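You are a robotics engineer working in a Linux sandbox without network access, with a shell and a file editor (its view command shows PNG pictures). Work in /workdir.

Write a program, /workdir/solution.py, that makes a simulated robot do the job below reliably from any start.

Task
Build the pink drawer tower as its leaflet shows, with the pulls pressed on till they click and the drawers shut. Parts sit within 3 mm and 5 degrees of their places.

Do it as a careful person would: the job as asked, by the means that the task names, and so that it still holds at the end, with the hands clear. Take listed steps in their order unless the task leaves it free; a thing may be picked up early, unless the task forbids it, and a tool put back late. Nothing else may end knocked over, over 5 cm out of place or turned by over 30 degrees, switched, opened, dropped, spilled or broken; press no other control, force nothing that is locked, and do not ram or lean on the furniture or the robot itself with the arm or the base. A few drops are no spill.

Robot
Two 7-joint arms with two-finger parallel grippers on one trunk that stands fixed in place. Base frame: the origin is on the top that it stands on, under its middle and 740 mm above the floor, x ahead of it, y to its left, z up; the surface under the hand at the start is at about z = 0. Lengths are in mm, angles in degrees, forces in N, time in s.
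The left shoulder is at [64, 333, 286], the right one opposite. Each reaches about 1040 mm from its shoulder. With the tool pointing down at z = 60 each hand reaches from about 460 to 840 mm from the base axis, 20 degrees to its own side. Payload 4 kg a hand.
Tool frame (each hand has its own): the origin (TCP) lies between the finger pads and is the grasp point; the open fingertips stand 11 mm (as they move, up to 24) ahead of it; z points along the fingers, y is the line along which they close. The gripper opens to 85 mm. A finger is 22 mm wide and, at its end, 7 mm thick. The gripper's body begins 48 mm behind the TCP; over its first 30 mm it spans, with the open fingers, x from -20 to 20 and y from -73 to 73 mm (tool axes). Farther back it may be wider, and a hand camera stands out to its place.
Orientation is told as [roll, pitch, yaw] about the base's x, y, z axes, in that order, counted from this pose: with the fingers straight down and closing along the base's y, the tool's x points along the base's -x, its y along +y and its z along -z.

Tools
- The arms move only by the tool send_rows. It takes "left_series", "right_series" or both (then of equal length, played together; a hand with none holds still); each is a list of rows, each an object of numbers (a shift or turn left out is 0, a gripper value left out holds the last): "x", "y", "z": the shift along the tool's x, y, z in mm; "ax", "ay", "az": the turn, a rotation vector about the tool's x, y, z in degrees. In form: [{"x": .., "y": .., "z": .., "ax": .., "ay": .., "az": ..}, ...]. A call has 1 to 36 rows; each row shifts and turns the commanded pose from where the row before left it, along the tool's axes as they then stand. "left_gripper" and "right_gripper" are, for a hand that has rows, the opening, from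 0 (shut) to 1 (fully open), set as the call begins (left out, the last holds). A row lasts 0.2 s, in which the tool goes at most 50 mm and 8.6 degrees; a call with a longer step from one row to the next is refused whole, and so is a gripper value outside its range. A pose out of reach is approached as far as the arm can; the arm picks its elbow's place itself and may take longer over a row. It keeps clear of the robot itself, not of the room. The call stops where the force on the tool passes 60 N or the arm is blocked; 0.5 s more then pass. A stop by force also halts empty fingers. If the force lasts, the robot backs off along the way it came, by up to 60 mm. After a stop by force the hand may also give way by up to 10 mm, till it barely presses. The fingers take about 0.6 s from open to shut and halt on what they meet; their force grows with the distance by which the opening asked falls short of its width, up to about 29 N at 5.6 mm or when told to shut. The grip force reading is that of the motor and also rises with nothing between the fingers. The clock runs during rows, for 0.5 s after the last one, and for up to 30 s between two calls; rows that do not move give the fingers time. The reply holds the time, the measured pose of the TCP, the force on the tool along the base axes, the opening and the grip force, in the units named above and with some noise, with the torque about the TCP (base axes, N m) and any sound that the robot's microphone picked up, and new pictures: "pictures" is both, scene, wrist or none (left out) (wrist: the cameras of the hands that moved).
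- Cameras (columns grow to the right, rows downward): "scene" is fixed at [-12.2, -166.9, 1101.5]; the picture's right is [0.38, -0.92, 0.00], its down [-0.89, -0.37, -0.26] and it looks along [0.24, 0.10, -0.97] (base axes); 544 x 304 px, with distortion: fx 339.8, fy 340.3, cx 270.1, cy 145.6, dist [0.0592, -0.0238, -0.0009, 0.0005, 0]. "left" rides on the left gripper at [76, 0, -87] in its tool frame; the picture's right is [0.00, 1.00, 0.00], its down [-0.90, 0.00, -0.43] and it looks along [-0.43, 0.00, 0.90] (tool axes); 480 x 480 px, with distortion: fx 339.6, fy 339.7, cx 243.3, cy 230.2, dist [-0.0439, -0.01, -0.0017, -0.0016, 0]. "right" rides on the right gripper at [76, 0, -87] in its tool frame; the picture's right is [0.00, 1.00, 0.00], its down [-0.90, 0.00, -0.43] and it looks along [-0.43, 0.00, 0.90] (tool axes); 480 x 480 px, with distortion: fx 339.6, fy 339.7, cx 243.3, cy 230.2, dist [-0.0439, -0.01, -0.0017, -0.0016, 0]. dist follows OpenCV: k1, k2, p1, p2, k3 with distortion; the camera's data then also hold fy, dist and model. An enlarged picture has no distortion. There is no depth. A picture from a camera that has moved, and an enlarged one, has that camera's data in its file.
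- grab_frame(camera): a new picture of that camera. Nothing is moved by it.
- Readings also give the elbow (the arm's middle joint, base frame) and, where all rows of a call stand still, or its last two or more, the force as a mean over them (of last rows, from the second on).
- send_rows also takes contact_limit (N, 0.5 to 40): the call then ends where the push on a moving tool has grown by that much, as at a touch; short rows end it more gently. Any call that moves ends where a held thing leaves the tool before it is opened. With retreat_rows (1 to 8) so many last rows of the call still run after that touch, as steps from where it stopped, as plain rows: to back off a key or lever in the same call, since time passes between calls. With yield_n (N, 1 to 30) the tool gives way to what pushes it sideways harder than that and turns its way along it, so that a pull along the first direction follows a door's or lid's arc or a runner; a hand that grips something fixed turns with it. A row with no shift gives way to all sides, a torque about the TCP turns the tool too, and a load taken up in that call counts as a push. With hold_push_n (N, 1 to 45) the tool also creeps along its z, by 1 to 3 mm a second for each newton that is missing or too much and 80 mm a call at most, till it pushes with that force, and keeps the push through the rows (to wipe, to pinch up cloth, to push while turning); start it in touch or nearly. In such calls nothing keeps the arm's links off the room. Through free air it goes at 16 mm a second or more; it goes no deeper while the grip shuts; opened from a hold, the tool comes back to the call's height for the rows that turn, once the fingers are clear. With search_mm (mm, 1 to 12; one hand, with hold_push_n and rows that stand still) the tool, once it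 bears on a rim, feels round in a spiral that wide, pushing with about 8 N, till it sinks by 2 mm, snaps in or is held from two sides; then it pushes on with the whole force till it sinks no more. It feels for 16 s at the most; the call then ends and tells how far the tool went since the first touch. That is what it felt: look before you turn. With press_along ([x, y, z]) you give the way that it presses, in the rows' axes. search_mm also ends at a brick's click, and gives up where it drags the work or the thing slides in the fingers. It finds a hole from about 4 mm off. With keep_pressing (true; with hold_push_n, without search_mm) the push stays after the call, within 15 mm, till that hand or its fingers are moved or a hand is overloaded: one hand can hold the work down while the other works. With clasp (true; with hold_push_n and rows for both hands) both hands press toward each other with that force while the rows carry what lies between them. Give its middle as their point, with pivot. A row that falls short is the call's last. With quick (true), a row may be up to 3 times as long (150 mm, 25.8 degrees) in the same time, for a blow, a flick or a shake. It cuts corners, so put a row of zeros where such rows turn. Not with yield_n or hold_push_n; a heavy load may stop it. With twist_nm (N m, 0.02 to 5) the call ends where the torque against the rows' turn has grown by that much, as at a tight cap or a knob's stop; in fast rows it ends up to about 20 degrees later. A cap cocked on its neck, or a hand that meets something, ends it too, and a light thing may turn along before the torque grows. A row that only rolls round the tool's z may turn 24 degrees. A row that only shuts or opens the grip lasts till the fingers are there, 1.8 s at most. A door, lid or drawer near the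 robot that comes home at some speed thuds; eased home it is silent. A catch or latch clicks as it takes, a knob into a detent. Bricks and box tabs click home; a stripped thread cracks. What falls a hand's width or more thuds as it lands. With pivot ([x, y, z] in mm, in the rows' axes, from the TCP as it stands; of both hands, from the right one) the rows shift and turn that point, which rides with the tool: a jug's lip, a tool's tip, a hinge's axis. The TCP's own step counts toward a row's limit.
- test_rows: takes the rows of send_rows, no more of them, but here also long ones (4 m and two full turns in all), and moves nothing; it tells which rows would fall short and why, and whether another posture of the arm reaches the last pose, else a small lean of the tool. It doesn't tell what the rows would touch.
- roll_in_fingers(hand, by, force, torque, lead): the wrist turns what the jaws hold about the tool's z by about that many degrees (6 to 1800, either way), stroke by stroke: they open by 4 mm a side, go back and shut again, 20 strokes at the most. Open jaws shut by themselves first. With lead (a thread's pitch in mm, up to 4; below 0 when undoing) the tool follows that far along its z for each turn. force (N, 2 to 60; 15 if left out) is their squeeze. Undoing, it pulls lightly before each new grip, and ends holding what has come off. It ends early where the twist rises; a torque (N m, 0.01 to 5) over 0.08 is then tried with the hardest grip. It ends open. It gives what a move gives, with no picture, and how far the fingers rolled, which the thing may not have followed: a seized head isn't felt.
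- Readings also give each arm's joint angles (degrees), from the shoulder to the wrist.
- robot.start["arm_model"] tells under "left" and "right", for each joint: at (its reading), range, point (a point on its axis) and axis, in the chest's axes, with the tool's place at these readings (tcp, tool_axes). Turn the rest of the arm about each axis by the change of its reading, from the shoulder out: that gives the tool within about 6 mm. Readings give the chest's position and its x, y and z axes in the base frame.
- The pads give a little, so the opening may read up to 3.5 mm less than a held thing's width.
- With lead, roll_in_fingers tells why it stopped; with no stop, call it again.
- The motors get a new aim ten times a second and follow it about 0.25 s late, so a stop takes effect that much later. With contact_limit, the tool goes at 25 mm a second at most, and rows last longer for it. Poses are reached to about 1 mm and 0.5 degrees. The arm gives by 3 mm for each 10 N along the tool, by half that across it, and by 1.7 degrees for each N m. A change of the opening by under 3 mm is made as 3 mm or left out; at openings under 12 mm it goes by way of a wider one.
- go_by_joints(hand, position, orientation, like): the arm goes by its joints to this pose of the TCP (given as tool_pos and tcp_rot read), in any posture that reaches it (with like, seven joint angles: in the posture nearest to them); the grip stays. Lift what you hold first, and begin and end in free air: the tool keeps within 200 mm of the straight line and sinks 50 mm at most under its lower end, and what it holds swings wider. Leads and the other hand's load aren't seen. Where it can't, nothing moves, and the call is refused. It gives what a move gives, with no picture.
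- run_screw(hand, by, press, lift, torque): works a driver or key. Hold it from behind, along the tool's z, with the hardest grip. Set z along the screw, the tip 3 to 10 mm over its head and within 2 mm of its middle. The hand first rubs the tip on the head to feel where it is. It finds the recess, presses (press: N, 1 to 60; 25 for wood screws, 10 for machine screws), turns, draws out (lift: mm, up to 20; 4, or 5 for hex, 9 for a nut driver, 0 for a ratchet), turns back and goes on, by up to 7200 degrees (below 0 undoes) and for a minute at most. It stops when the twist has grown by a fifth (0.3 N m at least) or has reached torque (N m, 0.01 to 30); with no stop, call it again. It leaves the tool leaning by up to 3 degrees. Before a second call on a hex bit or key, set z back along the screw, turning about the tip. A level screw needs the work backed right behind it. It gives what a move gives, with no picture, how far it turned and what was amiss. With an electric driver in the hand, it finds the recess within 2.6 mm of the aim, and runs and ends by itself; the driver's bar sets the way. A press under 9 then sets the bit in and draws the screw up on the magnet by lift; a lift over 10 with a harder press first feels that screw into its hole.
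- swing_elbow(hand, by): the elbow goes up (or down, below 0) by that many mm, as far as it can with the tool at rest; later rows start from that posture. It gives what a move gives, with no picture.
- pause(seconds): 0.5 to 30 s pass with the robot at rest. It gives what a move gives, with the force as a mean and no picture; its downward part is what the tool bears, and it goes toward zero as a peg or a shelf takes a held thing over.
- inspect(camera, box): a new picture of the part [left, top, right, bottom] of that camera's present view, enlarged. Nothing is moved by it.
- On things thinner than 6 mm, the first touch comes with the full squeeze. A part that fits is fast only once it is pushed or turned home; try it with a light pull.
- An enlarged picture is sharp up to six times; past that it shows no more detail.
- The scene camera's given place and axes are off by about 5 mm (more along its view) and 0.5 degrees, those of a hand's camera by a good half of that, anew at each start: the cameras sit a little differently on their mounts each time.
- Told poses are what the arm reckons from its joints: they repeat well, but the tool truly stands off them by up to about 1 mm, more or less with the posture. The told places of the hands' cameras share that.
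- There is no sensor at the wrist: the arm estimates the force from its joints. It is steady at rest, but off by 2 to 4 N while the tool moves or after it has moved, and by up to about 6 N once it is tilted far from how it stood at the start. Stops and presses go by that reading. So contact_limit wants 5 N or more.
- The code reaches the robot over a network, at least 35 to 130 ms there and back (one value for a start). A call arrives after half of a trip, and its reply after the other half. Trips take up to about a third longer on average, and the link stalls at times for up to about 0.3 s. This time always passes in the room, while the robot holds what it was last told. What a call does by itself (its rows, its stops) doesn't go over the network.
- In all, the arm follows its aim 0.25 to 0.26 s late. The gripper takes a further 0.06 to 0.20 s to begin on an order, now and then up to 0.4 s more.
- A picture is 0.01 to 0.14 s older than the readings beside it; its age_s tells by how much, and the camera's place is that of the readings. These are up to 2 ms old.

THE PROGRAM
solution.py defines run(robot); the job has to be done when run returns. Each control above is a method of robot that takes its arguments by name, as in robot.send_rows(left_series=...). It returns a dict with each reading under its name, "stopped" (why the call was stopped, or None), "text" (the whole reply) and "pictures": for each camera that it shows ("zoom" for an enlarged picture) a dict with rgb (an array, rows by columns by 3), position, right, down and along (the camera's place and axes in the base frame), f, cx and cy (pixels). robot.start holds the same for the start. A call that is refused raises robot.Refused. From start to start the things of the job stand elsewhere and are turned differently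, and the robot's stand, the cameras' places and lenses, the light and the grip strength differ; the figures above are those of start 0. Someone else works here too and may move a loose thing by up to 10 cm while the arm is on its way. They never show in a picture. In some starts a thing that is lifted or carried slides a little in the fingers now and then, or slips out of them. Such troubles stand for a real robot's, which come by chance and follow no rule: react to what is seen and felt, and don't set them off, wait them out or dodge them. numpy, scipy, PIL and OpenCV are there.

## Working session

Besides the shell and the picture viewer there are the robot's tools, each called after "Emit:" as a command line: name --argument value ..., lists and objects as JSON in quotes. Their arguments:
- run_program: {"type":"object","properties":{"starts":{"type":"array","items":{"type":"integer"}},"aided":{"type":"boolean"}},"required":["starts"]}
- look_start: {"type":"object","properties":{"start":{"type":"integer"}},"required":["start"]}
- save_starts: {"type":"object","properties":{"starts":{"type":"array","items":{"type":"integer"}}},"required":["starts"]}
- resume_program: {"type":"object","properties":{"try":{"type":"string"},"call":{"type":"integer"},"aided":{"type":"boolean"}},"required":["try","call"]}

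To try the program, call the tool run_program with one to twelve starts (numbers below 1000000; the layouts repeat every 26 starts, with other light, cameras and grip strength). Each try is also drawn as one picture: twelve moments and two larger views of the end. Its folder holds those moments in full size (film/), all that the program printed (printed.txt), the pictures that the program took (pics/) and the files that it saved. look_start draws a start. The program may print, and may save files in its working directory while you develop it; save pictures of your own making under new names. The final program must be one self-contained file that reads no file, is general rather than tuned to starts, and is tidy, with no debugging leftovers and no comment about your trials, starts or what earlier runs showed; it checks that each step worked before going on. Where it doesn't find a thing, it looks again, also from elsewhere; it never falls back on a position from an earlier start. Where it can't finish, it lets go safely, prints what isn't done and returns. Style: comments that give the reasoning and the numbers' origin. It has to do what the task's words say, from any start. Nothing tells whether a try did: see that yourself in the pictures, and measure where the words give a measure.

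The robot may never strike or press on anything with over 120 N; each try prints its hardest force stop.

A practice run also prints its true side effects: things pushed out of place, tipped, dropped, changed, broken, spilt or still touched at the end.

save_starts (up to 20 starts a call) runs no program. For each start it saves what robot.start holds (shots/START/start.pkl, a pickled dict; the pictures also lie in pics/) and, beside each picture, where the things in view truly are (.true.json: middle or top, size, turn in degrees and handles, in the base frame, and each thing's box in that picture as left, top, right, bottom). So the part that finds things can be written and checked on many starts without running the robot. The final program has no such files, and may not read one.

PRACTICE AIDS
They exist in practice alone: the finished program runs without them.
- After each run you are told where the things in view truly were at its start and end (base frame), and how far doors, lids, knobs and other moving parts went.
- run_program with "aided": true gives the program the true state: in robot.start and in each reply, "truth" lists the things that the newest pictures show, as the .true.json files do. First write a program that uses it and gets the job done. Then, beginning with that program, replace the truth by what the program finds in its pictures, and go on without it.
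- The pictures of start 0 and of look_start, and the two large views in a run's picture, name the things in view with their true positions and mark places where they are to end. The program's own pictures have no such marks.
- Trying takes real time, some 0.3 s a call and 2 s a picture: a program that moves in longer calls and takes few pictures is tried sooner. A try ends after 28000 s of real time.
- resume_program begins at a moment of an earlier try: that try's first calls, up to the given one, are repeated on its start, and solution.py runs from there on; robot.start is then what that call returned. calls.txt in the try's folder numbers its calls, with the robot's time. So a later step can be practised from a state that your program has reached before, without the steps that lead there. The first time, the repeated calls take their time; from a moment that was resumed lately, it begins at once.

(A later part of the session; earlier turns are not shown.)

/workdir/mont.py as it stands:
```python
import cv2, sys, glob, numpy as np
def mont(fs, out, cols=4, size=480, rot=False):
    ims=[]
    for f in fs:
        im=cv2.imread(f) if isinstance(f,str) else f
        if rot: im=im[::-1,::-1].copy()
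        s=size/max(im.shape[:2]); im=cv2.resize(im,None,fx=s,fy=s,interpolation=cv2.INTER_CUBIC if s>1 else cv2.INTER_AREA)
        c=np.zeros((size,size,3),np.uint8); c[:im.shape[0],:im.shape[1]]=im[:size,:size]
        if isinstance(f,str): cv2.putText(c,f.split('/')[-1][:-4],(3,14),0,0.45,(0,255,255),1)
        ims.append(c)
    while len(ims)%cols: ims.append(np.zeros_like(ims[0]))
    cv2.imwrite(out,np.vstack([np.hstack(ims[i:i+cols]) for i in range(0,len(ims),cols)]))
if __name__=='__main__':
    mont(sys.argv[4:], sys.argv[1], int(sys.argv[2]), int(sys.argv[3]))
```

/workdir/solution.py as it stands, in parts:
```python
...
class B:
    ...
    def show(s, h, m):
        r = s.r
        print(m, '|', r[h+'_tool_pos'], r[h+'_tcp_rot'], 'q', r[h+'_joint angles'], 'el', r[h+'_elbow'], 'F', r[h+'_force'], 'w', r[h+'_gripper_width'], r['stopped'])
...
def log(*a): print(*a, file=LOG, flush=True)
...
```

```bash
cd /workdir; R=$(ls -d runs/* | tail -1); ls $R; cat $R/log.txt | cut -c1-600
```

```text
calls.txt
film
film.png
log.txt
pics
printed.txt
solution.py
first [-0.3   0.22 -0.2  -0.2  -0.11 -0.03]
   again [0.   0.52 0.1  0.01 0.36 0.07]
   again [ 0.3  -1.08 -0.1   0.27 -0.31  0.07]
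   again [ 0.    0.62  0.   -0.2  -0.11  0.07]
   again [0.2  0.62 0.2  0.01 0.36 0.07]
   down10 [ 0.1   0.22 -9.7   0.01  0.36  0.07]
   down10 [ 1.00e-01 -8.00e-02 -1.98e+01  1.00e-02  3.60e-01  7.00e-02]
   down10 [ 4.00e-01 -2.80e-01 -2.99e+01  1.00e-02  3.60e-01  7.00e-02]
   back [-0.5   0.22  0.7   0.08 -0.42 -0.23]
   x0.3 [-1.    0.42  0.2   0.13 -0.34 -0.33]
   x0.3 [-0.9   0.42  0.3   0.13 -0.34 -0.33]
   x0.3 [-1.5   0.62  0.4   0.13 -0.34 -0.33]
   x0.3 [-1.3   0.72  0.1   0.13 -0.34 -0.33]
   down10 cl [ -1.4    1.02 -10.3    0.13  -0.34  -0.33]
   still [-1.3   0.92 -9.9   0.13 -0.34 -0.33]
first [-0.45 -0.43  0.7  -0.26  0.25  0.44]
   again [ 0.35  0.67 -0.5   0.31  0.04 -0.16]
   again [-0.15 -0.53  0.9  -0.33 -0.14 -0.16]
   again [ 0.05  0.97 -0.5   0.41  0.02 -0.16]
   again [ 0.25 -0.63  0.2  -0.26  0.25  0.44]
   down10 [ 0.35 -0.63 -9.9  -0.16  0.23  0.34]
   down10 [  0.25  -0.63 -20.4   -0.16   0.23   0.34]
   down10 [ -0.05  -1.03 -30.1   -0.16   0.23   0.34]
   back [ 0.05 -0.03  0.2  -0.08 -0.39 -0.16]
   x0.3 [-0.05 -0.23 -0.1   0.02 -0.41 -0.16]
   x0.3 [-0.05 -0.13 -0.1   0.02 -0.41 -0.16]
   x0.3 [-0.05 -0.23 -0.1   0.02 -0.41 -0.16]
   x0.3 [-0.75 -1.03  0.2   0.02 -0.41 -0.16]
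   down10 cl [-0.65 -1.03 -9.9   0.02 -0.41 -0.06]
   still [-0.65 -1.13 -9.8   0.02 -0.41 -0.16]
first [ 0.34  0.15 -0.5   0.09  0.05 -0.27]
   again [0.54 0.05 0.6  0.09 0.05 0.43]
   again [ 0.24  0.25 -0.2   0.09  0.05 -0.07]
   again [-0.66 -0.85  0.    0.09  0.05 -0.07]
   again [ 0.44 -0.15  0.8  -0.48 -0.17 -0.07]
   down10 [ -0.06   0.15 -10.2   -0.4   -0.12  -0.07]
   down10 [ -0.26   0.45 -19.9   -0.4   -0.12  -0.07]
   down10 [  0.04   0.35 -30.3   -0.31  -0.07  -0.07]
   back [-0.16  0.35  0.9   0.05 -0.09 -0.07]
   x0.3 [-0.16  0.25  0.5   0.14 -0.04 -0.07]
   x0.3 [-0.46 -0.35  0.3   0.14 -0.04 -0.07]
   x0.3 [-0.36 -0.25  0.2   0.14 -0.04 -0.07]
   x0.3 [-0.36 -0.25  0.3   0.14 -0.04 -0.07]
   down10 cl [-1.06 -0.75 -9.6   0.09  0.05  0.03]
   still [-0.86 -0.65 -9.5   0.05 -0.09 -0.07]
first [ 0.59  0.41  0.3  -0.17  0.27  0.14]
   again [-0.31 -0.89  0.2  -0.05 -0.22 -0.06]
   again [-0.11  0.21 -0.5   0.01 -0.14 -0.06]
   again [-0.11  0.01 -0.3   0.01 -0.14 -0.06]
   again [ 0.09  0.11 -0.3   0.25  0.31  0.54]
   down10 [-0.31  0.51 -9.7   0.25  0.31  0.44]
   down10 [ -0.61   0.81 -20.     0.32   0.39   0.44]
   down10 [ -0.41   0.31 -30.     0.32   0.39   0.44]
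   back [ 0.79  0.21  0.5  -0.44  0.1   0.04]
   x0.3 [ 0.39  0.31 -0.4  -0.37  0.18 -0.06]
   x0.3 [ 0.29  0.31 -0.4  -0.37  0.18 -0.06]
   x0.3 [-0.11  0.91  1.   -0.37  0.18 -0.06]
   x0.3 [-0.11  0.91  0.9  -0.37  0.18 -0.06]
   down10 cl [-0.91  1.21 -9.9  -0.37  0.18 -0.06]
   still [-0.71  1.11 -9.5  -0.37  0.18 -0.06]
press [150.7, -149.9, 32.9] [-1.3, -1.3, -0.8] None
press [150.5, -149.9, 30.5] [-1.4, -1.0, -0.3] None
press [150.7, -149.8, 28.8] [-1.4, -0.6, 0.1] None
press [150.5, -149.8, 26.6] [-1.5, -0.9, 0.1] None
press [150.5, -149.8, 24.5] [-1.5, -0.9, 0.2] None
press [150.6, -150.1, 24.1] [-1.4, -0.4, 2.9] None
press [150.6, -150.1, 24.1] [-1.7, 1.0, 6.9] None
press [150.6, -150.1, 24.1] [-1.9, 2.3, 10.9] None
press [150.6, -150.1, 24.1] [-2.1, 3.6, 15.0] None
ease [150.6, -150.1, 24.1] [-1.9, 2.2, 11.0] None
ease [150.6, -150.1, 24.1] [-1.7, 0.9, 7.0] None
ease [150.6, -150.1, 24.1] [-1.6, -0.3, 3.3] None
up [149.6, -149.2, 33.1]
cl20 [150.1, -150.0, 24.1] [-1.9, -1.3, -0.1] stopped in row 11 (left hand): the force on the tool changed by as much as was asked; the commanded pose now lies on the row's line, as far along as the tool got
up10 [150.2, -149.7, 34.3]
push [150.3, -150.2, 23.9] [-2.2, 4.6, 15.0] None
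['stopped', 'text', 't', 'left_tool_pos', 'left_tcp_rot', 'left_force', 'left_mean force', 'left_wrist_torque', 'left_gripper_width', 'left_gripper_force', 'left_joint angles', 'left_elbow', 'right_tool_pos', 'right_tcp_rot', 'right_force', 'right_mean force', 'right_wrist_torque', 'right_gripper_width', 'right_gripper_force', 'right_joint angles', 'right_elbow', "left joints allow a turn about the tool's z of", 'chest position', 'chest axes', 'pictures']
ight_gripper_force: 0.0
right_joint angles: [14.3, 11.9, 40.7, 97.1, -8.0, 73.9, -152.0]
right_elbow: [148.9, -313.9, 696.9]
left joints allow a turn about the tool's z of: [130.0, -160.0]
chest position: [0.0, 0.1, 285.6]
chest axes: [[1.0, 0.0, 0.0001], [0.0, 1.0, -0.0001], [-0.0001, 0.0001, 1.0]]
up10 [150.2, -149.8, 26.9]
{'stopped': None, 'text': 'left hand would fall short: row 1 (row 1: joint 4 at its end (1 is at the shoulder); short by 51.0 mm and 0.0 degrees; no clear posture reaches the last pose from here; it does with the tool turned by [-30.0, 0.0, 0.0] degrees about the base axes)', 'left hand would fall short': 'row 1 (row 1: joint 4 at its end (1 is at the shoulder); short by 51.0 mm and 0.0 degrees; no clear posture reaches the last pose from here; it does with the tool turned by [-30.0, 0.0, 0.0] degrees about the base axes)', 'pictures': {}}
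```

```bash
cd /workdir
mkdir -p src; cat > src/00_head.py << 'EOF'
"""Builds the pink drawer tower."""
import itertools

import cv2
import numpy as np
from scipy import ndimage
from scipy.spatial.transform import Rotation

EOF
cat > src/10_frames.py << 'EOF'

# ------------------------------------------------------------------ frames
# Poses are 4 x 4 matrices in the base frame; lengths in mm, angles in degrees.

X, Y, Z = np.eye(3)
DOWN = np.diag([-1.0, 1.0, -1.0, 1.0])  # the tool at roll = pitch = yaw = 0


def shift(x=0.0, y=0.0, z=0.0):
    T = np.eye(4)
    T[:3, 3] = x, y, z
    return T


def turn(axis, degrees=1.0):
    T = np.eye(4)
    T[:3, :3] = Rotation.from_rotvec(np.asarray(axis, float) * degrees, degrees=True).as_matrix()
    return T


def flat(x, y, z=0.0, yaw=0.0):
    """The pose of something that stands level."""
    return shift(x, y, z) @ turn(Z, yaw)


def inv(T):
    out = np.eye(4)
    out[:3, :3] = T[:3, :3].T
    out[:3, 3] = -T[:3, :3].T @ T[:3, 3]
    return out


def apply(T, points):
    return np.asarray(points, float) @ T[:3, :3].T + T[:3, 3]


def rotvec(T):
    return Rotation.from_matrix(T[:3, :3]).as_rotvec(degrees=True)


def nudge(six):
    """A small motion from a shift and a rotation vector."""
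    return shift(*six[:3]) @ turn(six[3:])


def six_of(T):
    return np.r_[T[:3, 3], rotvec(T)]


def yaw_of(T):
    return np.degrees(np.arctan2(T[1, 0] - T[0, 1], T[0, 0] + T[1, 1]))


def tilt_of(T):
    return np.degrees(np.arccos(np.clip(T[2, 2], -1, 1)))


def wrap(degrees, period=360.0):
    return (degrees + period / 2) % period - period / 2


def norm(v):
    return np.linalg.norm(v, axis=-1)


def unit(v):
    v = np.asarray(v, float)
    return v / np.maximum(norm(v), 1e-9)[..., None]


def dot(a, b):
    return np.sum(a * b, axis=-1)

EOF
cat > src/20_shapes.py << 'EOF'

# ------------------------------------------------------------------ the kit
# Each part has its origin under its middle, x across the tower and y towards its back.
# The sizes were measured on enlarged pictures of the parts.

PEG_X, PEG_Y = 45.0, 50.0
D = dict(base_t=8.0, plate_r=5.0, peg_r=3.0, base_peg=7.0, stop_w=38.0, stop_y=53.0, shelf_t=7.0, win_x=23.0, win_y=33.0,
         hole_r=3.4, wall_h=35.0, tray_x=34.0, tray_y0=-41.0, tray_y1=-11.0, well_y=22.0, well_r=23.0, top_floor=6.0,
         dr_x=38.0, dr_y=53.5, dr_r=4.0, dr_t=2.5, lug_x=9.0, lug_y=-65.5, lug_z0=0.0, lug_z1=12.0, lug_hole=-59.5, lug_r=2.5,
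         rib_z=27.0, rib_x=31.5, rib_y=3.5, bevel=0.6, dr_bevel=0.8, wall_bevel=0.5,
         pull_x=12.0, pull_back=5.5, pull_front=-14.5, pull_h=10.0, pull_r=8.0, stem_r=2.25, stem=9.0, pull_bevel=0.8,
         cup_r=20.0, cup_h=45.0, cup_t=2.5)


def circle(x, y, r, n=24):
    a = np.arange(n) * 2 * np.pi / n
    return np.c_[x + r * np.cos(a), y + r * np.sin(a)]


def oblong(x0, x1, y0, y1, radii=(0, 0, 0, 0)):
    """Counter-clockwise outline from the corner (x1, y1) on, each corner with its own radius."""
    out = []
    for k, ((sx, sy), r) in enumerate(zip(((1, 1), (-1, 1), (-1, -1), (1, -1)), np.broadcast_to(radii, 4))):
        a = np.radians(90 * k + np.linspace(0, 90, 7 if r else 1))
        out.append(np.c_[(x1 if sx > 0 else x0) - sx * r + r * np.cos(a), (y1 if sy > 0 else y0) - sy * r + r * np.sin(a)])
    return np.vstack(out)


class Shape:
    """A part as points on its edges, which are looked for in pictures, and as boxes,
    which hide edges and which the gripper has to clear."""

    def __init__(self, colour, spacing=2.5):
        self.colour, self.spacing = colour, spacing
        self.boxes = np.zeros((0, 2, 3))
        self.edges = np.zeros((0, 15))  # point, tangent, the two faces' normals, bevel, smooth, length

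    def box(self, x0, x1, y0, y1, z0, z1):
        self.boxes = np.r_[self.boxes, [np.sort([[x0, y0, z0], [x1, y1, z1]], axis=0)]]

    def edge(self, a, b, n1, n2, bevel=0.0, smooth=False):
        a, b = np.asarray(a, float), np.asarray(b, float)
        n = max(1, int(round(norm(b - a) / self.spacing)))
        points = a + (np.arange(n)[:, None] + 0.5) / n * (b - a)
        rest = np.r_[unit(b - a), unit(n1), unit(n2), bevel, smooth, norm(b - a) / n]
        self.edges = np.r_[self.edges, np.c_[points, np.tile(rest, (n, 1))]]

    @staticmethod
    def _sides(outline, hollow):
        ends = np.roll(outline, -1, axis=0)
        normals = unit(np.c_[ends[:, 1] - outline[:, 1], outline[:, 0] - ends[:, 0], np.zeros(len(ends))])
        return ends, -normals if hollow else normals

    def rim(self, outline, z, bevel=0.0, hollow=False, slopes=(90, 0)):
        """A level edge between two faces whose normals rise by `slopes` degrees."""
        ends, normals = self._sides(outline, hollow)
        for a, b, n in zip(outline, ends, normals):
            n1, n2 = (n * np.cos(s) + Z * np.sin(s) for s in np.radians(slopes))
            self.edge((*a, z), (*b, z), n1, n2, bevel)

    def flanks(self, outline, z0, z1, bevel=0.0):
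        """Upright edges; those of a round flank show only as its outline."""
        _, normals = self._sides(outline, False)
        for a, n1, n2 in zip(outline, np.roll(normals, 1, axis=0), normals):
            smooth = n1 @ n2 > 0.7
            self.edge((*a, z0), (*a, z1), n1, n2, 0.0 if smooth else bevel, smooth)

    def prism(self, outline, z0, z1, bevel=0.0, foot=True):
        self.rim(outline, z1, bevel)
        self.flanks(outline, z0, z1, bevel)
        if foot:
            self.rim(outline, z0, bevel, slopes=(-90, 0))

    def slab(self, x0, x1, y0, y1, z0, z1, r):
        """Boxes that fill an oblong with round corners."""
        self.box(x0 + r, x1 - r, y0, y1, z0, z1)
        self.box(x0, x1, y0 + r, y1 - r, z0, z1)

    def peg(self, x, y, z0, z1):
        r = D['peg_r']
        self.rim(circle(x, y, r - 1, 10), z1, slopes=(90, 45))
        self.rim(circle(x, y, r, 12), z1 - 1.5, slopes=(45, 0))
        self.flanks(circle(x, y, r, 24), z0, z1 - 1.5)
        self.box(x - 0.8 * r, x + 0.8 * r, y - 0.8 * r, y + 0.8 * r, z0, z1 - 0.5)

    def hole(self, x, y, z, r):
        self.rim(circle(x, y, r, 14), z - 1, hollow=True, slopes=(45, 0))
        self.rim(circle(x, y, r + 1, 14), z, hollow=True, slopes=(90, 45))

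    def stop(self, z):
        w, y = D['stop_w'], D['stop_y']
        self.prism(oblong(-w, w, y, 56), z, z + 10, 0.3, foot=False)
        self.box(-w, w, y, 56, z, z + 10)


CORNERS = [(sx * PEG_X, sy * PEG_Y) for sx in (-1, 1) for sy in (-1, 1)]


def make_base():
    s, t = Shape('pink'), D['base_t']
    s.prism(oblong(-51, 51, -56, 56, D['plate_r']), 0, t, D['bevel'])
    s.slab(-51, 51, -56, 56, 0, t, 3)
    s.stop(t)
    for x, y in CORNERS:
        s.peg(x, y, t, t + D['base_peg'])
    return s


def make_shelf():
    s, t, wx, wy = Shape('pink'), D['shelf_t'], D['win_x'], D['win_y']
    s.prism(oblong(-51, 51, -56, 56, D['plate_r']), 0, t, D['bevel'])
    s.rim(oblong(-wx, wx, -wy, wy), t, hollow=True)
    s.rim(oblong(-wx, wx, -wy, wy), 0, hollow=True, slopes=(-90, 0))
    for k in (-1, 1):
        s.box(k * wx, k * 51, -53, 53, 0, t)
        s.box(-48, 48, k * wy, k * 56, 0, t)
    s.stop(t)
    for x, y in CORNERS:
        s.hole(x, y, t, D['hole_r'])
    return s


def make_top():
    s = Shape('pink')
    tx, y0, y1 = D['tray_x'], D['tray_y0'], D['tray_y1']
    s.prism(oblong(-51, 51, -56, 56, D['plate_r']), 0, 16, D['bevel'])
    s.rim(oblong(-tx, tx, y0, y1), 16, hollow=True)
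    s.rim(circle(0, D['well_y'], D['well_r'], 48), 16, hollow=True)
    s.slab(-51, 51, -56, 56, 0, D['top_floor'], 3)
    s.box(-48, 48, -56, y0, 0, 16)
    s.box(-48, 48, y1, D['well_y'] - D['well_r'], 0, 16)
    s.box(-48, 48, D['well_y'] + D['well_r'], 56, 0, 16)
    for k in (-1, 1):
        s.box(k * tx, k * 51, -53, 53, 0, 16)
        s.box(k * D['well_r'], k * tx, y1, 53, 0, 16)
    for x, y in CORNERS:
        s.hole(x, y, 16, D['hole_r'])
    return s


def make_wall():
    s, h = Shape('pink'), D['wall_h']
    s.prism(oblong(-6, 6, -56, 56), 0, h, D['wall_bevel'])
    s.box(-6, 6, -56, 56, 0, h)
    for k in (-1, 1):
        s.peg(0, k * PEG_Y, h, 49)
        s.edge((-6, k * 44, h), (6, k * 44, h), Z, Z + 0.1 * Y)
    return s


def make_drawer():
    s = Shape('white')
    x, y, t = D['dr_x'], D['dr_y'], D['dr_t']
    s.prism(oblong(-x, x, -y, y, D['dr_r']), 0, 30, D['dr_bevel'])
    s.rim(oblong(t - x, x - t, t - y, y - t, D['dr_r'] - t), 30, 0.3, hollow=True)
    s.slab(-x, x, -y, y, 0, 2, 2)
    for k in (-1, 1):
        s.box(k * x, k * (x - t), 2 - y, y - 2, 0, 30)
        s.box(2 - x, x - 2, k * y, k * (y - t), 0, 30)
    s.prism(oblong(-D['lug_x'], D['lug_x'], D['lug_y'], 1 - y), D['lug_z0'], D['lug_z1'], 0.5)
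    s.box(-D['lug_x'], D['lug_x'], D['lug_y'], -y, D['lug_z0'], D['lug_z1'])
    s.hole(0, D['lug_hole'], D['lug_z1'], D['lug_r'])
    return s


def make_divider():
    s = Shape('yellow')
    s.prism(oblong(-34.5, 34.5, -1.5, 1.5), 0, 25, 0.2)
    s.box(-34.5, 34.5, -1.5, 1.5, 0, 25)
    return s


def make_pull():
    """The origin is where the stem leaves the underside."""
    s, x, r = Shape('teal', 1.0), D['pull_x'], D['pull_r']
    s.prism(oblong(-x, x, D['pull_front'], D['pull_back'], (0, 0, r, r)), 0, D['pull_h'], D['pull_bevel'])
    s.box(-x, x, D['pull_front'] + r / 2, D['pull_back'], 0, D['pull_h'])
    s.box(r / 2 - x, x - r / 2, D['pull_front'] + 0.6, D['pull_back'], 0, D['pull_h'])
    s.flanks(circle(0, 0, D['stem_r']), 0.7 - D['stem'], 0)
    s.rim(circle(0, 0, D['stem_r'], 12), 0.5 - D['stem'], 0.5, slopes=(-90, 0))
    s.box(-1.7, 1.7, -1.7, 1.7, -D['stem'], 0)
    return s


def make_cup():
    s, r, h = Shape('teal'), D['cup_r'], D['cup_h']
    s.prism(circle(0, 0, r, 48), 0, h, 0.5)
    s.rim(circle(0, 0, r - D['cup_t'], 48), h, 0.5, hollow=True)
    for a in np.radians((20, 45, 70)):
        s.box(-r * np.cos(a), r * np.cos(a), -r * np.sin(a), r * np.sin(a), 0, h - 1)
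    return s


SHAPES = dict(base=make_base(), wall=make_wall(), drawer=make_drawer(), pull=make_pull(),
              divider=make_divider(), shelf=make_shelf(), top=make_top(), cup=make_cup())

EOF
cat > src/30_vision.py << 'EOF'

# ------------------------------------------------------------------ pictures

# Hue ranges in degrees, and the least saturation, after the table has been brought to its own tint.
WOOD = np.array([1.0, 0.76, 0.55])


def ramp(value, low, high):
    return np.clip((value - low) / (high - low), 0, 1)


def sample(image, uv):
    """Bilinear values of an image at an array of (column, row) places."""
    flat_uv = np.ascontiguousarray(uv, np.float32).reshape(-1, 2)
    count = len(flat_uv)
    grid = np.resize(flat_uv, (count // 1024 + 1, 1024, 2))
    values = cv2.remap(image, grid, None, cv2.INTER_LINEAR, borderMode=cv2.BORDER_REPLICATE)
    return values.reshape(-1, *image.shape[2:])[:count].reshape(uv.shape[:-1] + image.shape[2:])


class Picture:
    """A picture with its camera; `blinds` are (pose, boxes) of the robot's parts that stand in the view."""

    def __init__(self, data, mount=np.eye(4), blinds=()):
        self.told = np.eye(4)
        axes = np.c_[data['right'], data['down'], data['along']]
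        self.told[:3, :3], self.told[:3, 3] = Rotation.from_matrix(axes).as_matrix(), data['position']
        self.mount, self.blinds = mount, list(blinds)
        self.f = np.array([data['f'], data.get('fy', data['f'])])
        self.centre = np.array([data['cx'], data['cy']])
        self.dist = np.asarray(data.get('dist', np.zeros(5)), float)
        self.rgb = np.asarray(data['rgb'])
        self.size = np.array(self.rgb.shape[1::-1])
        self._cache = {}

    @property
    def pose(self):
        return self.told @ self.mount

    def pixel(self, local):
        """Pixels of points given in the camera's own frame."""
        xy = local[..., :2] / np.maximum(local[..., 2:], 1e-3)
        xy = np.clip(xy, -1.5, 1.5)  # the lens model folds back far outside the view
        x, y = xy[..., 0], xy[..., 1]
        k1, k2, p1, p2, k3 = self.dist
        r2 = x * x + y * y
        radial = 1 + r2 * (k1 + r2 * (k2 + r2 * k3))
        xy = np.stack([x * radial + 2 * p1 * x * y + p2 * (r2 + 2 * x * x),
                       y * radial + p1 * (r2 + 2 * y * y) + 2 * p2 * x * y], -1)
        return xy * self.f + self.centre

    def project(self, points):
        return self.pixel(apply(inv(self.pose), points))

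    def within(self, uv, margin=0.0):
        return np.all((uv >= margin) & (uv <= self.size - 1 - margin), axis=-1)

    def ray(self, uv):
        K = np.array([[self.f[0], 0, self.centre[0]], [0, self.f[1], self.centre[1]], [0, 0, 1]])
        xy = cv2.undistortPoints(np.reshape(uv, (-1, 1, 2)).astype(float), K, self.dist).reshape(np.shape(uv))
        return unit(np.concatenate([xy, np.ones(xy.shape[:-1] + (1,))], -1) @ self.pose[:3, :3].T)

    def on_level(self, uv, z):
        ray, eye = self.ray(uv), self.pose[:3, 3]
        return eye + ray * ((z - eye[2]) / np.minimum(ray[..., 2:], -1e-3))

    def _kept(self, key, make):
        if key not in self._cache:
            self._cache[key] = make()
        return self._cache[key]

    def logs(self):
        """Logarithms of the colours: shade and exposure then only add a constant."""
        return self._kept('logs', lambda: np.log(cv2.GaussianBlur(self.rgb.astype(np.float32), (0, 0), 0.8) + 6))

    def channels(self):
        """Brightness and two colour differences, in which edges are measured."""
        mix = np.array([[0.33, 0.33, 0.33], [0.5, -1.0, 0.5], [0.7, 0.0, -0.7]], np.float32)
        return self._kept('channels', lambda: self.logs() @ mix.T)

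    def colour(self, name):
        """How surely each pixel has one of the kit's colours, from 0 to 1."""
        def make():
            r, g, b = np.moveaxis(self.logs(), -1, 0)
            if name == 'pink':
                return ramp(r - 2 * g + b, 0.15, 0.4) * ramp(r - g, 0.15, 0.3)
            if name == 'teal':
                return ramp(g - r, 0.25, 0.55) * ramp(b - g, -0.4, -0.25)
            if name == 'yellow':
                return ramp(2 * g - r - b, 0.4, 0.7) * ramp(r - g, -0.1, 0.0)
            return ramp(np.maximum(abs(r - b), 2 * abs(r - g)), 0.42, 0.25)
        return self._kept(name, lambda: make().astype(np.float32))

    def edge_maps(self, blur):
        """For 8 directions: how near each pixel is to an edge that runs across that direction."""
        def make():
            c = self.channels()
            gx, gy = (cv2.Sobel(c, cv2.CV_32F, *d, scale=1 / 8) for d in ((1, 0), (0, 1)))
            xx, yy, xy = dot(gx, gx), dot(gy, gy), dot(gx, gy)
            across = 0.5 * np.arctan2(2 * xy, xx - yy)
            size = np.sqrt(xx + yy)
            strength = size / (size + 0.03) * (size >= 0.7 * cv2.dilate(size, np.ones((3, 3), np.uint8)))
            reach = cv2.getStructuringElement(cv2.MORPH_ELLIPSE, (2 * blur + 1,) * 2)
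            return np.stack([cv2.GaussianBlur(cv2.dilate(strength * np.cos(across - a) ** 8, reach), (0, 0), 0.6 * blur)
                             for a in np.float32(np.arange(8) * np.pi / 8)])
        return self._kept(('edges', blur), make)


def hidden(points, eye, solids, grow=0.0):
    """Which points have one of the solids, (pose, boxes) each, between them and the eye."""
    out = np.zeros(len(points), bool)
    for pose, boxes in solids:
        back = inv(pose)
        start = apply(back, points)[:, None]
        step = apply(back, eye) - start
        step = np.where(abs(step) < 1e-9, 1e-9, step)
        a, b = (boxes[:, 0] - grow - start) / step, (boxes[:, 1] + grow - start) / step
        enter, leave = np.minimum(a, b).max(-1), np.maximum(a, b).min(-1)
        out |= ((enter < leave) & (leave > 0) & (enter < 1)).any(-1)
    return out


class Outline:
    """The edge points of a group of parts that one picture should show.
    `members` are (shape, pose within the group); `others` are solids that may hide them."""

    def __init__(self, members, pose, picture, others=()):
        self.picture = picture
        eye = picture.pose[:3, 3]
        own = [(pose @ place, shape.boxes) for shape, place in members]
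        found = []
        for shape, place in members:
            e, T = shape.edges, pose @ place
            point, tangent, n1, n2 = apply(T, e[:, :3]), *(e[:, k:k + 3] @ T[:3, :3].T for k in (3, 6, 9))
            view = unit(eye - point)
            f1, f2 = dot(n1, view), dot(n2, view)
            contour = (f1 > 0) != (f2 > 0)
            # On a bevel the contour lies where the view grazes it, and a crease in its middle.
            out = unit(np.where(contour[:, None], n1 * abs(f2)[:, None] + n2 * abs(f1)[:, None], n1 + n2))
            point = point + e[:, 12:13] * (out - (n1 + n2) / (1 + dot(n1, n2))[:, None])
            keep = contour | ((f1 > 0) & (e[:, 13] == 0))
            keep &= picture.within(picture.project(point), 3) & (abs(dot(tangent, view)) < 0.985)
            rows = np.c_[point, tangent, out, contour, e[:, 14] * norm(np.cross(tangent, view)),
                         np.full(len(e), COLOURS.index(shape.colour))]
            found.append(rows[keep])
        rows = np.vstack(found)
        rows = rows[~hidden(rows[:, :3] + 0.5 * rows[:, 6:9], eye, own, -0.1)]
        rows = rows[~hidden(rows[:, :3] + 0.8 * unit(eye - rows[:, :3]), eye, others, 0.2)]
        rows = rows[~hidden(rows[:, :3], eye, picture.blinds, 1.0)]
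        world = rows[:, :3]
        self.points, self.contour, self.length = apply(inv(pose), world), rows[:, 9] > 0, rows[:, 10]
        self.colours = rows[:, 11].astype(int)
        self.uv = picture.project(world)
        along = unit(picture.project(world + 0.1 * rows[:, 3:6]) - self.uv)
        normal = np.c_[along[:, 1], -along[:, 0]]
        outward = dot(picture.project(world + 0.1 * rows[:, 6:9]) - self.uv, normal) >= 0
        self.normal = np.where(outward[:, None], normal, -normal)
        self.scale = picture.f[0] / norm(world - eye)  # pixels to the mm
        self.weight = self.length * np.where(self.contour, 1.0, 0.6)

    def colour_at(self, uv):
        """The colour map of each point's own part, at places shaped (..., points, 2)."""
        out = np.zeros(uv.shape[:-1], np.float32)
        for k in np.unique(self.colours):
            mine = self.colours == k
            out[..., mine] = sample(self.picture.colour(COLOURS[k]), uv[..., mine, :])
        return out

    def flow(self, pose, axes):
        """Pixels that each point moves for each of the six small motions in the frame `axes`."""
        local = apply(inv(axes) @ pose, self.points)
        base = self.picture.project(apply(axes, local))
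        return np.stack([(self.picture.project(apply(axes @ nudge(0.01 * e), local)) - base) / 0.01 for e in np.eye(6)], -1)

    def peaks(self, reach):
        """Offsets along each point's normal, and how much each looks like this edge."""
        steps = np.arange(-reach - 1, reach + 1.01, 0.5)
        uv = self.uv + steps[:, None, None] * self.normal
        side = np.c_[-self.normal[:, 1], self.normal[:, 0]]
        profile = sum(sample(self.picture.channels(), uv + k * side) for k in (-1.5, 0, 1.5)) / 3
        slope = norm(profile[2:] - profile[:-2])
        left, mid, right = slope[:-2], slope[1:-1], slope[2:]
        offset = steps[2:-2, None] + 0.25 * (left - right) / np.minimum(left - 2 * mid + right, -1e-6)
        uv = uv[2:-2]
        inner, outer = self.colour_at(uv - 2.5 * self.normal), self.colour_at(uv + 2.5 * self.normal)
        # A contour has the part's colour inside and counts more with another outside; a crease has it on both sides.
        fits = np.where(self.contour, inner * (1 - 0.35 * outer), np.sqrt(inner * outer))
        strength = mid ** 2 / (mid ** 2 + 0.02 ** 2) * (0.6 + 0.4 * mid / (mid + 0.1))
        return offset, np.where((mid > left) & (mid >= right), strength * fits, 0.0)


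COLOURS = ['pink', 'white', 'yellow', 'teal']


def sweep(members, pose, pictures, others, axes, spans):
    """The best pose on a grid: `spans` gives (reach, step) for some of the six motions in the frame `axes`."""
    ticks = [np.arange(-int(r / s), int(r / s) + 1) * s for r, s in spans.values()]
    grid = np.array(list(itertools.product(*ticks)))
    score = np.zeros(len(grid))
    for picture in pictures:
        o = Outline(members, pose, picture, others)
        if len(o.uv) < 8:
            continue
        flow = o.flow(pose, axes)[:, :, list(spans)]
        pixels_a_step = np.median(abs(np.einsum('nd,ndk->nk', o.normal, flow)) @ [s for _, s in spans.values()])
        maps = picture.edge_maps(int(np.clip(round(0.4 * pixels_a_step), 1, 4)))
        bins = np.round(np.arctan2(o.normal[:, 1], o.normal[:, 0]) / (np.pi / 8)).astype(int) % 8
        for part in np.array_split(np.arange(len(grid)), len(grid) // 1500 + 1):
            uv = o.uv + np.einsum('ndk,gk->gnd', flow, grid[part])
            col, row = (np.clip(np.round(uv[..., k]).astype(int), 0, picture.size[k] - 1) for k in (0, 1))
            inner = o.colour_at(uv - (0.7 * o.scale + 1.5)[:, None] * o.normal)
            outer = o.colour_at(uv + (0.7 * o.scale + 1.5)[:, None] * o.normal)
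            edge = maps[bins, row, col]
            score[part] += (edge * (0.3 + 0.7 * inner) + 0.5 * o.contour * (inner - outer)) @ o.weight
    six = np.zeros(6)
    six[list(spans)] = grid[np.argmax(score)]
    return axes @ nudge(six) @ inv(axes) @ pose


def pull_of_edges(o, width):
    """Each point's offset to its likeliest edge, and the trust in it."""
    offset, strength = o.peaks(np.ceil(2.5 * width))
    likely = strength * np.exp(-0.5 * (offset / width) ** 2)
    best, columns = likely.argmax(0), np.arange(len(o.uv))
    return offset[best, columns], likely[best, columns]


class Fit:
    """Moves a group of parts till its edges lie on those of the pictures.
    `spread` is the doubt of `prior` in the six motions of the frame `axes`.
    Gives pose, match (the share of the edges that was found) and seen (their length)."""

    WIDTHS = (3.0, 3.0, 2.0, 2.0, 1.4, 1.0, 1.0, 1.0)

    def __init__(self, members, prior, pictures, spread, others=(), axes=None, spans=None, start=None):
        axes = prior if axes is None else axes
        pose = prior if start is None else start
        if spans:
            pose = sweep(members, pose, pictures, others, axes, spans)
        stiffness = np.diag(1 / np.square(spread))
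        for width in self.WIDTHS:
            here = pose @ inv(prior) @ axes
            H, g = stiffness.copy(), -stiffness @ six_of(inv(axes) @ here)
            found = self.seen = 0.0
            for picture in pictures:
                o = Outline(members, pose, picture, others)
                if len(o.uv) == 0:
                    continue
                offset, trust = pull_of_edges(o, width)
                J = np.einsum('nd,ndk->nk', o.normal, o.flow(pose, here))
                # Errors of neighbouring points go together: 20 mm of edge count as one reading good to 0.15 mm or half a pixel.
                w = trust * o.weight / 20 / (0.5 ** 2 + (0.15 * o.scale) ** 2)
                H, g = H + J.T @ (J * w[:, None]), g + J.T @ (w * offset)
                found, self.seen = found + trust @ o.weight, self.seen + o.weight.sum()
            pose = here @ nudge(np.linalg.solve(H, g)) @ inv(here) @ pose
        self.pose, self.match = pose, found / max(self.seen, 1e-9)
        self.doubt = np.sqrt(np.diag(np.linalg.inv(H)))


def fit_mount(members, pose, pictures):
    """The camera's true place on its mount, from pictures of one level group taken with the hand turned different ways.
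    The mount is off by about 3 mm and 0.3 degrees; the table is at z = 0."""
    mount = pictures[0].mount
    stiffness = np.diag(1 / np.square([50, 50, 0.3, 0.1, 0.1, 20, 3, 3, 3, 0.3, 0.3, 0.3]))
    for width in (6.0, 6.0, 4.0, 4.0) + Fit.WIDTHS:
        level = flat(*pose[:2, 3], 0, yaw_of(pose))
        H, g = stiffness.copy(), -stiffness @ np.r_[six_of(inv(level) @ pose), six_of(mount)]
        for picture in pictures:
            picture.mount = mount
            o = Outline(members, pose, picture)
            offset, trust = pull_of_edges(o, width)
            J = np.einsum('nd,ndk->nk', o.normal, np.concatenate([o.flow(pose, pose), -o.flow(pose, picture.pose)], -1))
            w = trust * o.weight / 20 / (0.5 ** 2 + (0.15 * o.scale) ** 2)
            H, g = H + J.T @ (J * w[:, None]), g + J.T @ (w * offset)
        step = np.linalg.solve(H, g)
        pose, mount = pose @ nudge(step[:6]), mount @ nudge(step[6:])
    for picture in pictures:
        picture.mount = mount
    return mount, pose

EOF
cat > build.sh << 'EOF'
#!/bin/bash
cd /workdir; cat src/*.py > solution.py
EOF
chmod +x build.sh; ./build.sh
cat > dev.py << 'EOF'
import json, glob, cv2, numpy as np, os
import solution as S
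def load(path, mount=np.eye(4)):
    d = json.load(open(path[:-4] + '.json')); d['rgb'] = cv2.imread(path)[:, :, ::-1].copy()
    return S.Picture(d, mount)
def overlay(pic, members, pose, others=(), k=2, img=None):
    im = cv2.resize(pic.rgb[:, :, ::-1], None, fx=k, fy=k, interpolation=cv2.INTER_CUBIC) if img is None else img
    o = S.Outline(members, pose, pic, others)
    if len(o.uv):
        off, tr = S.pull_of_edges(o, 1.0)
        for uv, t in zip(o.uv, tr):
            cv2.circle(im, tuple(np.round(((uv + .5) * k - .5)*8).astype(int)), 8, (0, 255, 0) if t > 0.35 else (255, 80, 0), -1, cv2.LINE_AA, 3)
    return im
def one(kind): return [(S.SHAPES[kind], np.eye(4))]
EOF
cat > t1.py << 'EOF'
from dev import *
from mont import mont
import time
Z = sorted(glob.glob('runs/005_start21/pics/*zoom.png'))
P = [load(z) for z in Z]
ims = []
for kind, T, idx in [('base', S.flat(296,-73,0,6), (14,15)), ('top', S.flat(435,-77,0,4), (16,17)), ('shelf', S.flat(455,58,0,-98), (18,19)),
                  ('drawer', S.flat(460,-195,0,-90), (10,11)), ('wall', S.flat(303,262,8,-114), (21,)), ('wall', S.flat(222,79,8,-114), (22,))]:
    for i in idx:
        t=time.time()
        f = S.Fit(one(kind), T, [P[i]], [9,9,3,.3,.3,9], spans={0:(8,1),1:(8,1),5:(4,1)})
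        print(kind, i, S.six_of(f.pose).round(2), round(f.match,2), f.doubt.round(2), round(time.time()-t,2))
        ims.append(overlay(P[i], one(kind), f.pose))
mont([ims[k] for k in (1,3,5,6,7,8)], 'tmp/a.png', 3, 600)
EOF
python3 t1.py
```

```text
base 14 [ 2.9404e+02 -7.0240e+01  3.5000e+00  1.6000e-01 -1.0000e-02  5.6900e+00] 0.7 [0.07 0.07 0.2  0.25 0.26 0.09] 0.43
base 15 [ 3.0063e+02 -6.9170e+01  1.4200e+00 -1.2000e-01 -6.0000e-02  5.7300e+00] 0.62 [0.07 0.12 0.23 0.15 0.22 0.1 ] 0.44
top 16 [ 4.3272e+02 -7.4370e+01  3.7700e+00  3.0000e-02  2.0000e-02  4.1900e+00] 0.63 [0.06 0.06 0.18 0.25 0.25 0.08] 0.37
top 17 [ 4.3094e+02 -7.4420e+01  1.8000e+00  8.0000e-02  3.0000e-02  4.2500e+00] 0.58 [0.12 0.07 0.2  0.2  0.15 0.1 ] 0.42
shelf 18 [ 4.5353e+02  6.0730e+01  3.7200e+00  1.2000e-01 -4.0000e-02 -9.8400e+01] 0.46 [0.07 0.06 0.21 0.26 0.26 0.1 ] 0.47
shelf 19 [ 4.5958e+02  6.2050e+01  1.5600e+00 -3.0000e-01 -3.4000e-01 -9.8440e+01] 0.51 [0.12 0.08 0.22 0.22 0.16 0.12] 0.46
drawer 10 [ 4.5955e+02 -1.9445e+02 -1.2000e-01  2.0000e-02 -3.0000e-02 -9.0320e+01] 0.47 [0.13 0.11 0.27 0.25 0.28 0.11] 0.34
drawer 11 [ 4.6070e+02 -1.9604e+02 -9.3000e-01 -1.4000e-01 -3.1000e-01 -9.0430e+01] 0.4 [0.18 0.1  0.26 0.23 0.2  0.16] 0.4
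wall 21 [ 3.0882e+02  2.6480e+02  7.6000e+00 -1.6000e-01 -1.9000e-01 -1.1379e+02] 0.76 [0.22 0.14 0.39 0.26 0.19 0.18] 0.29
wall 22 [ 2.2053e+02  8.3780e+01  9.1100e+00 -4.0000e-02  7.0000e-02 -1.1381e+02] 0.73 [0.19 0.29 0.71 0.26 0.29 0.11] 0.23
```

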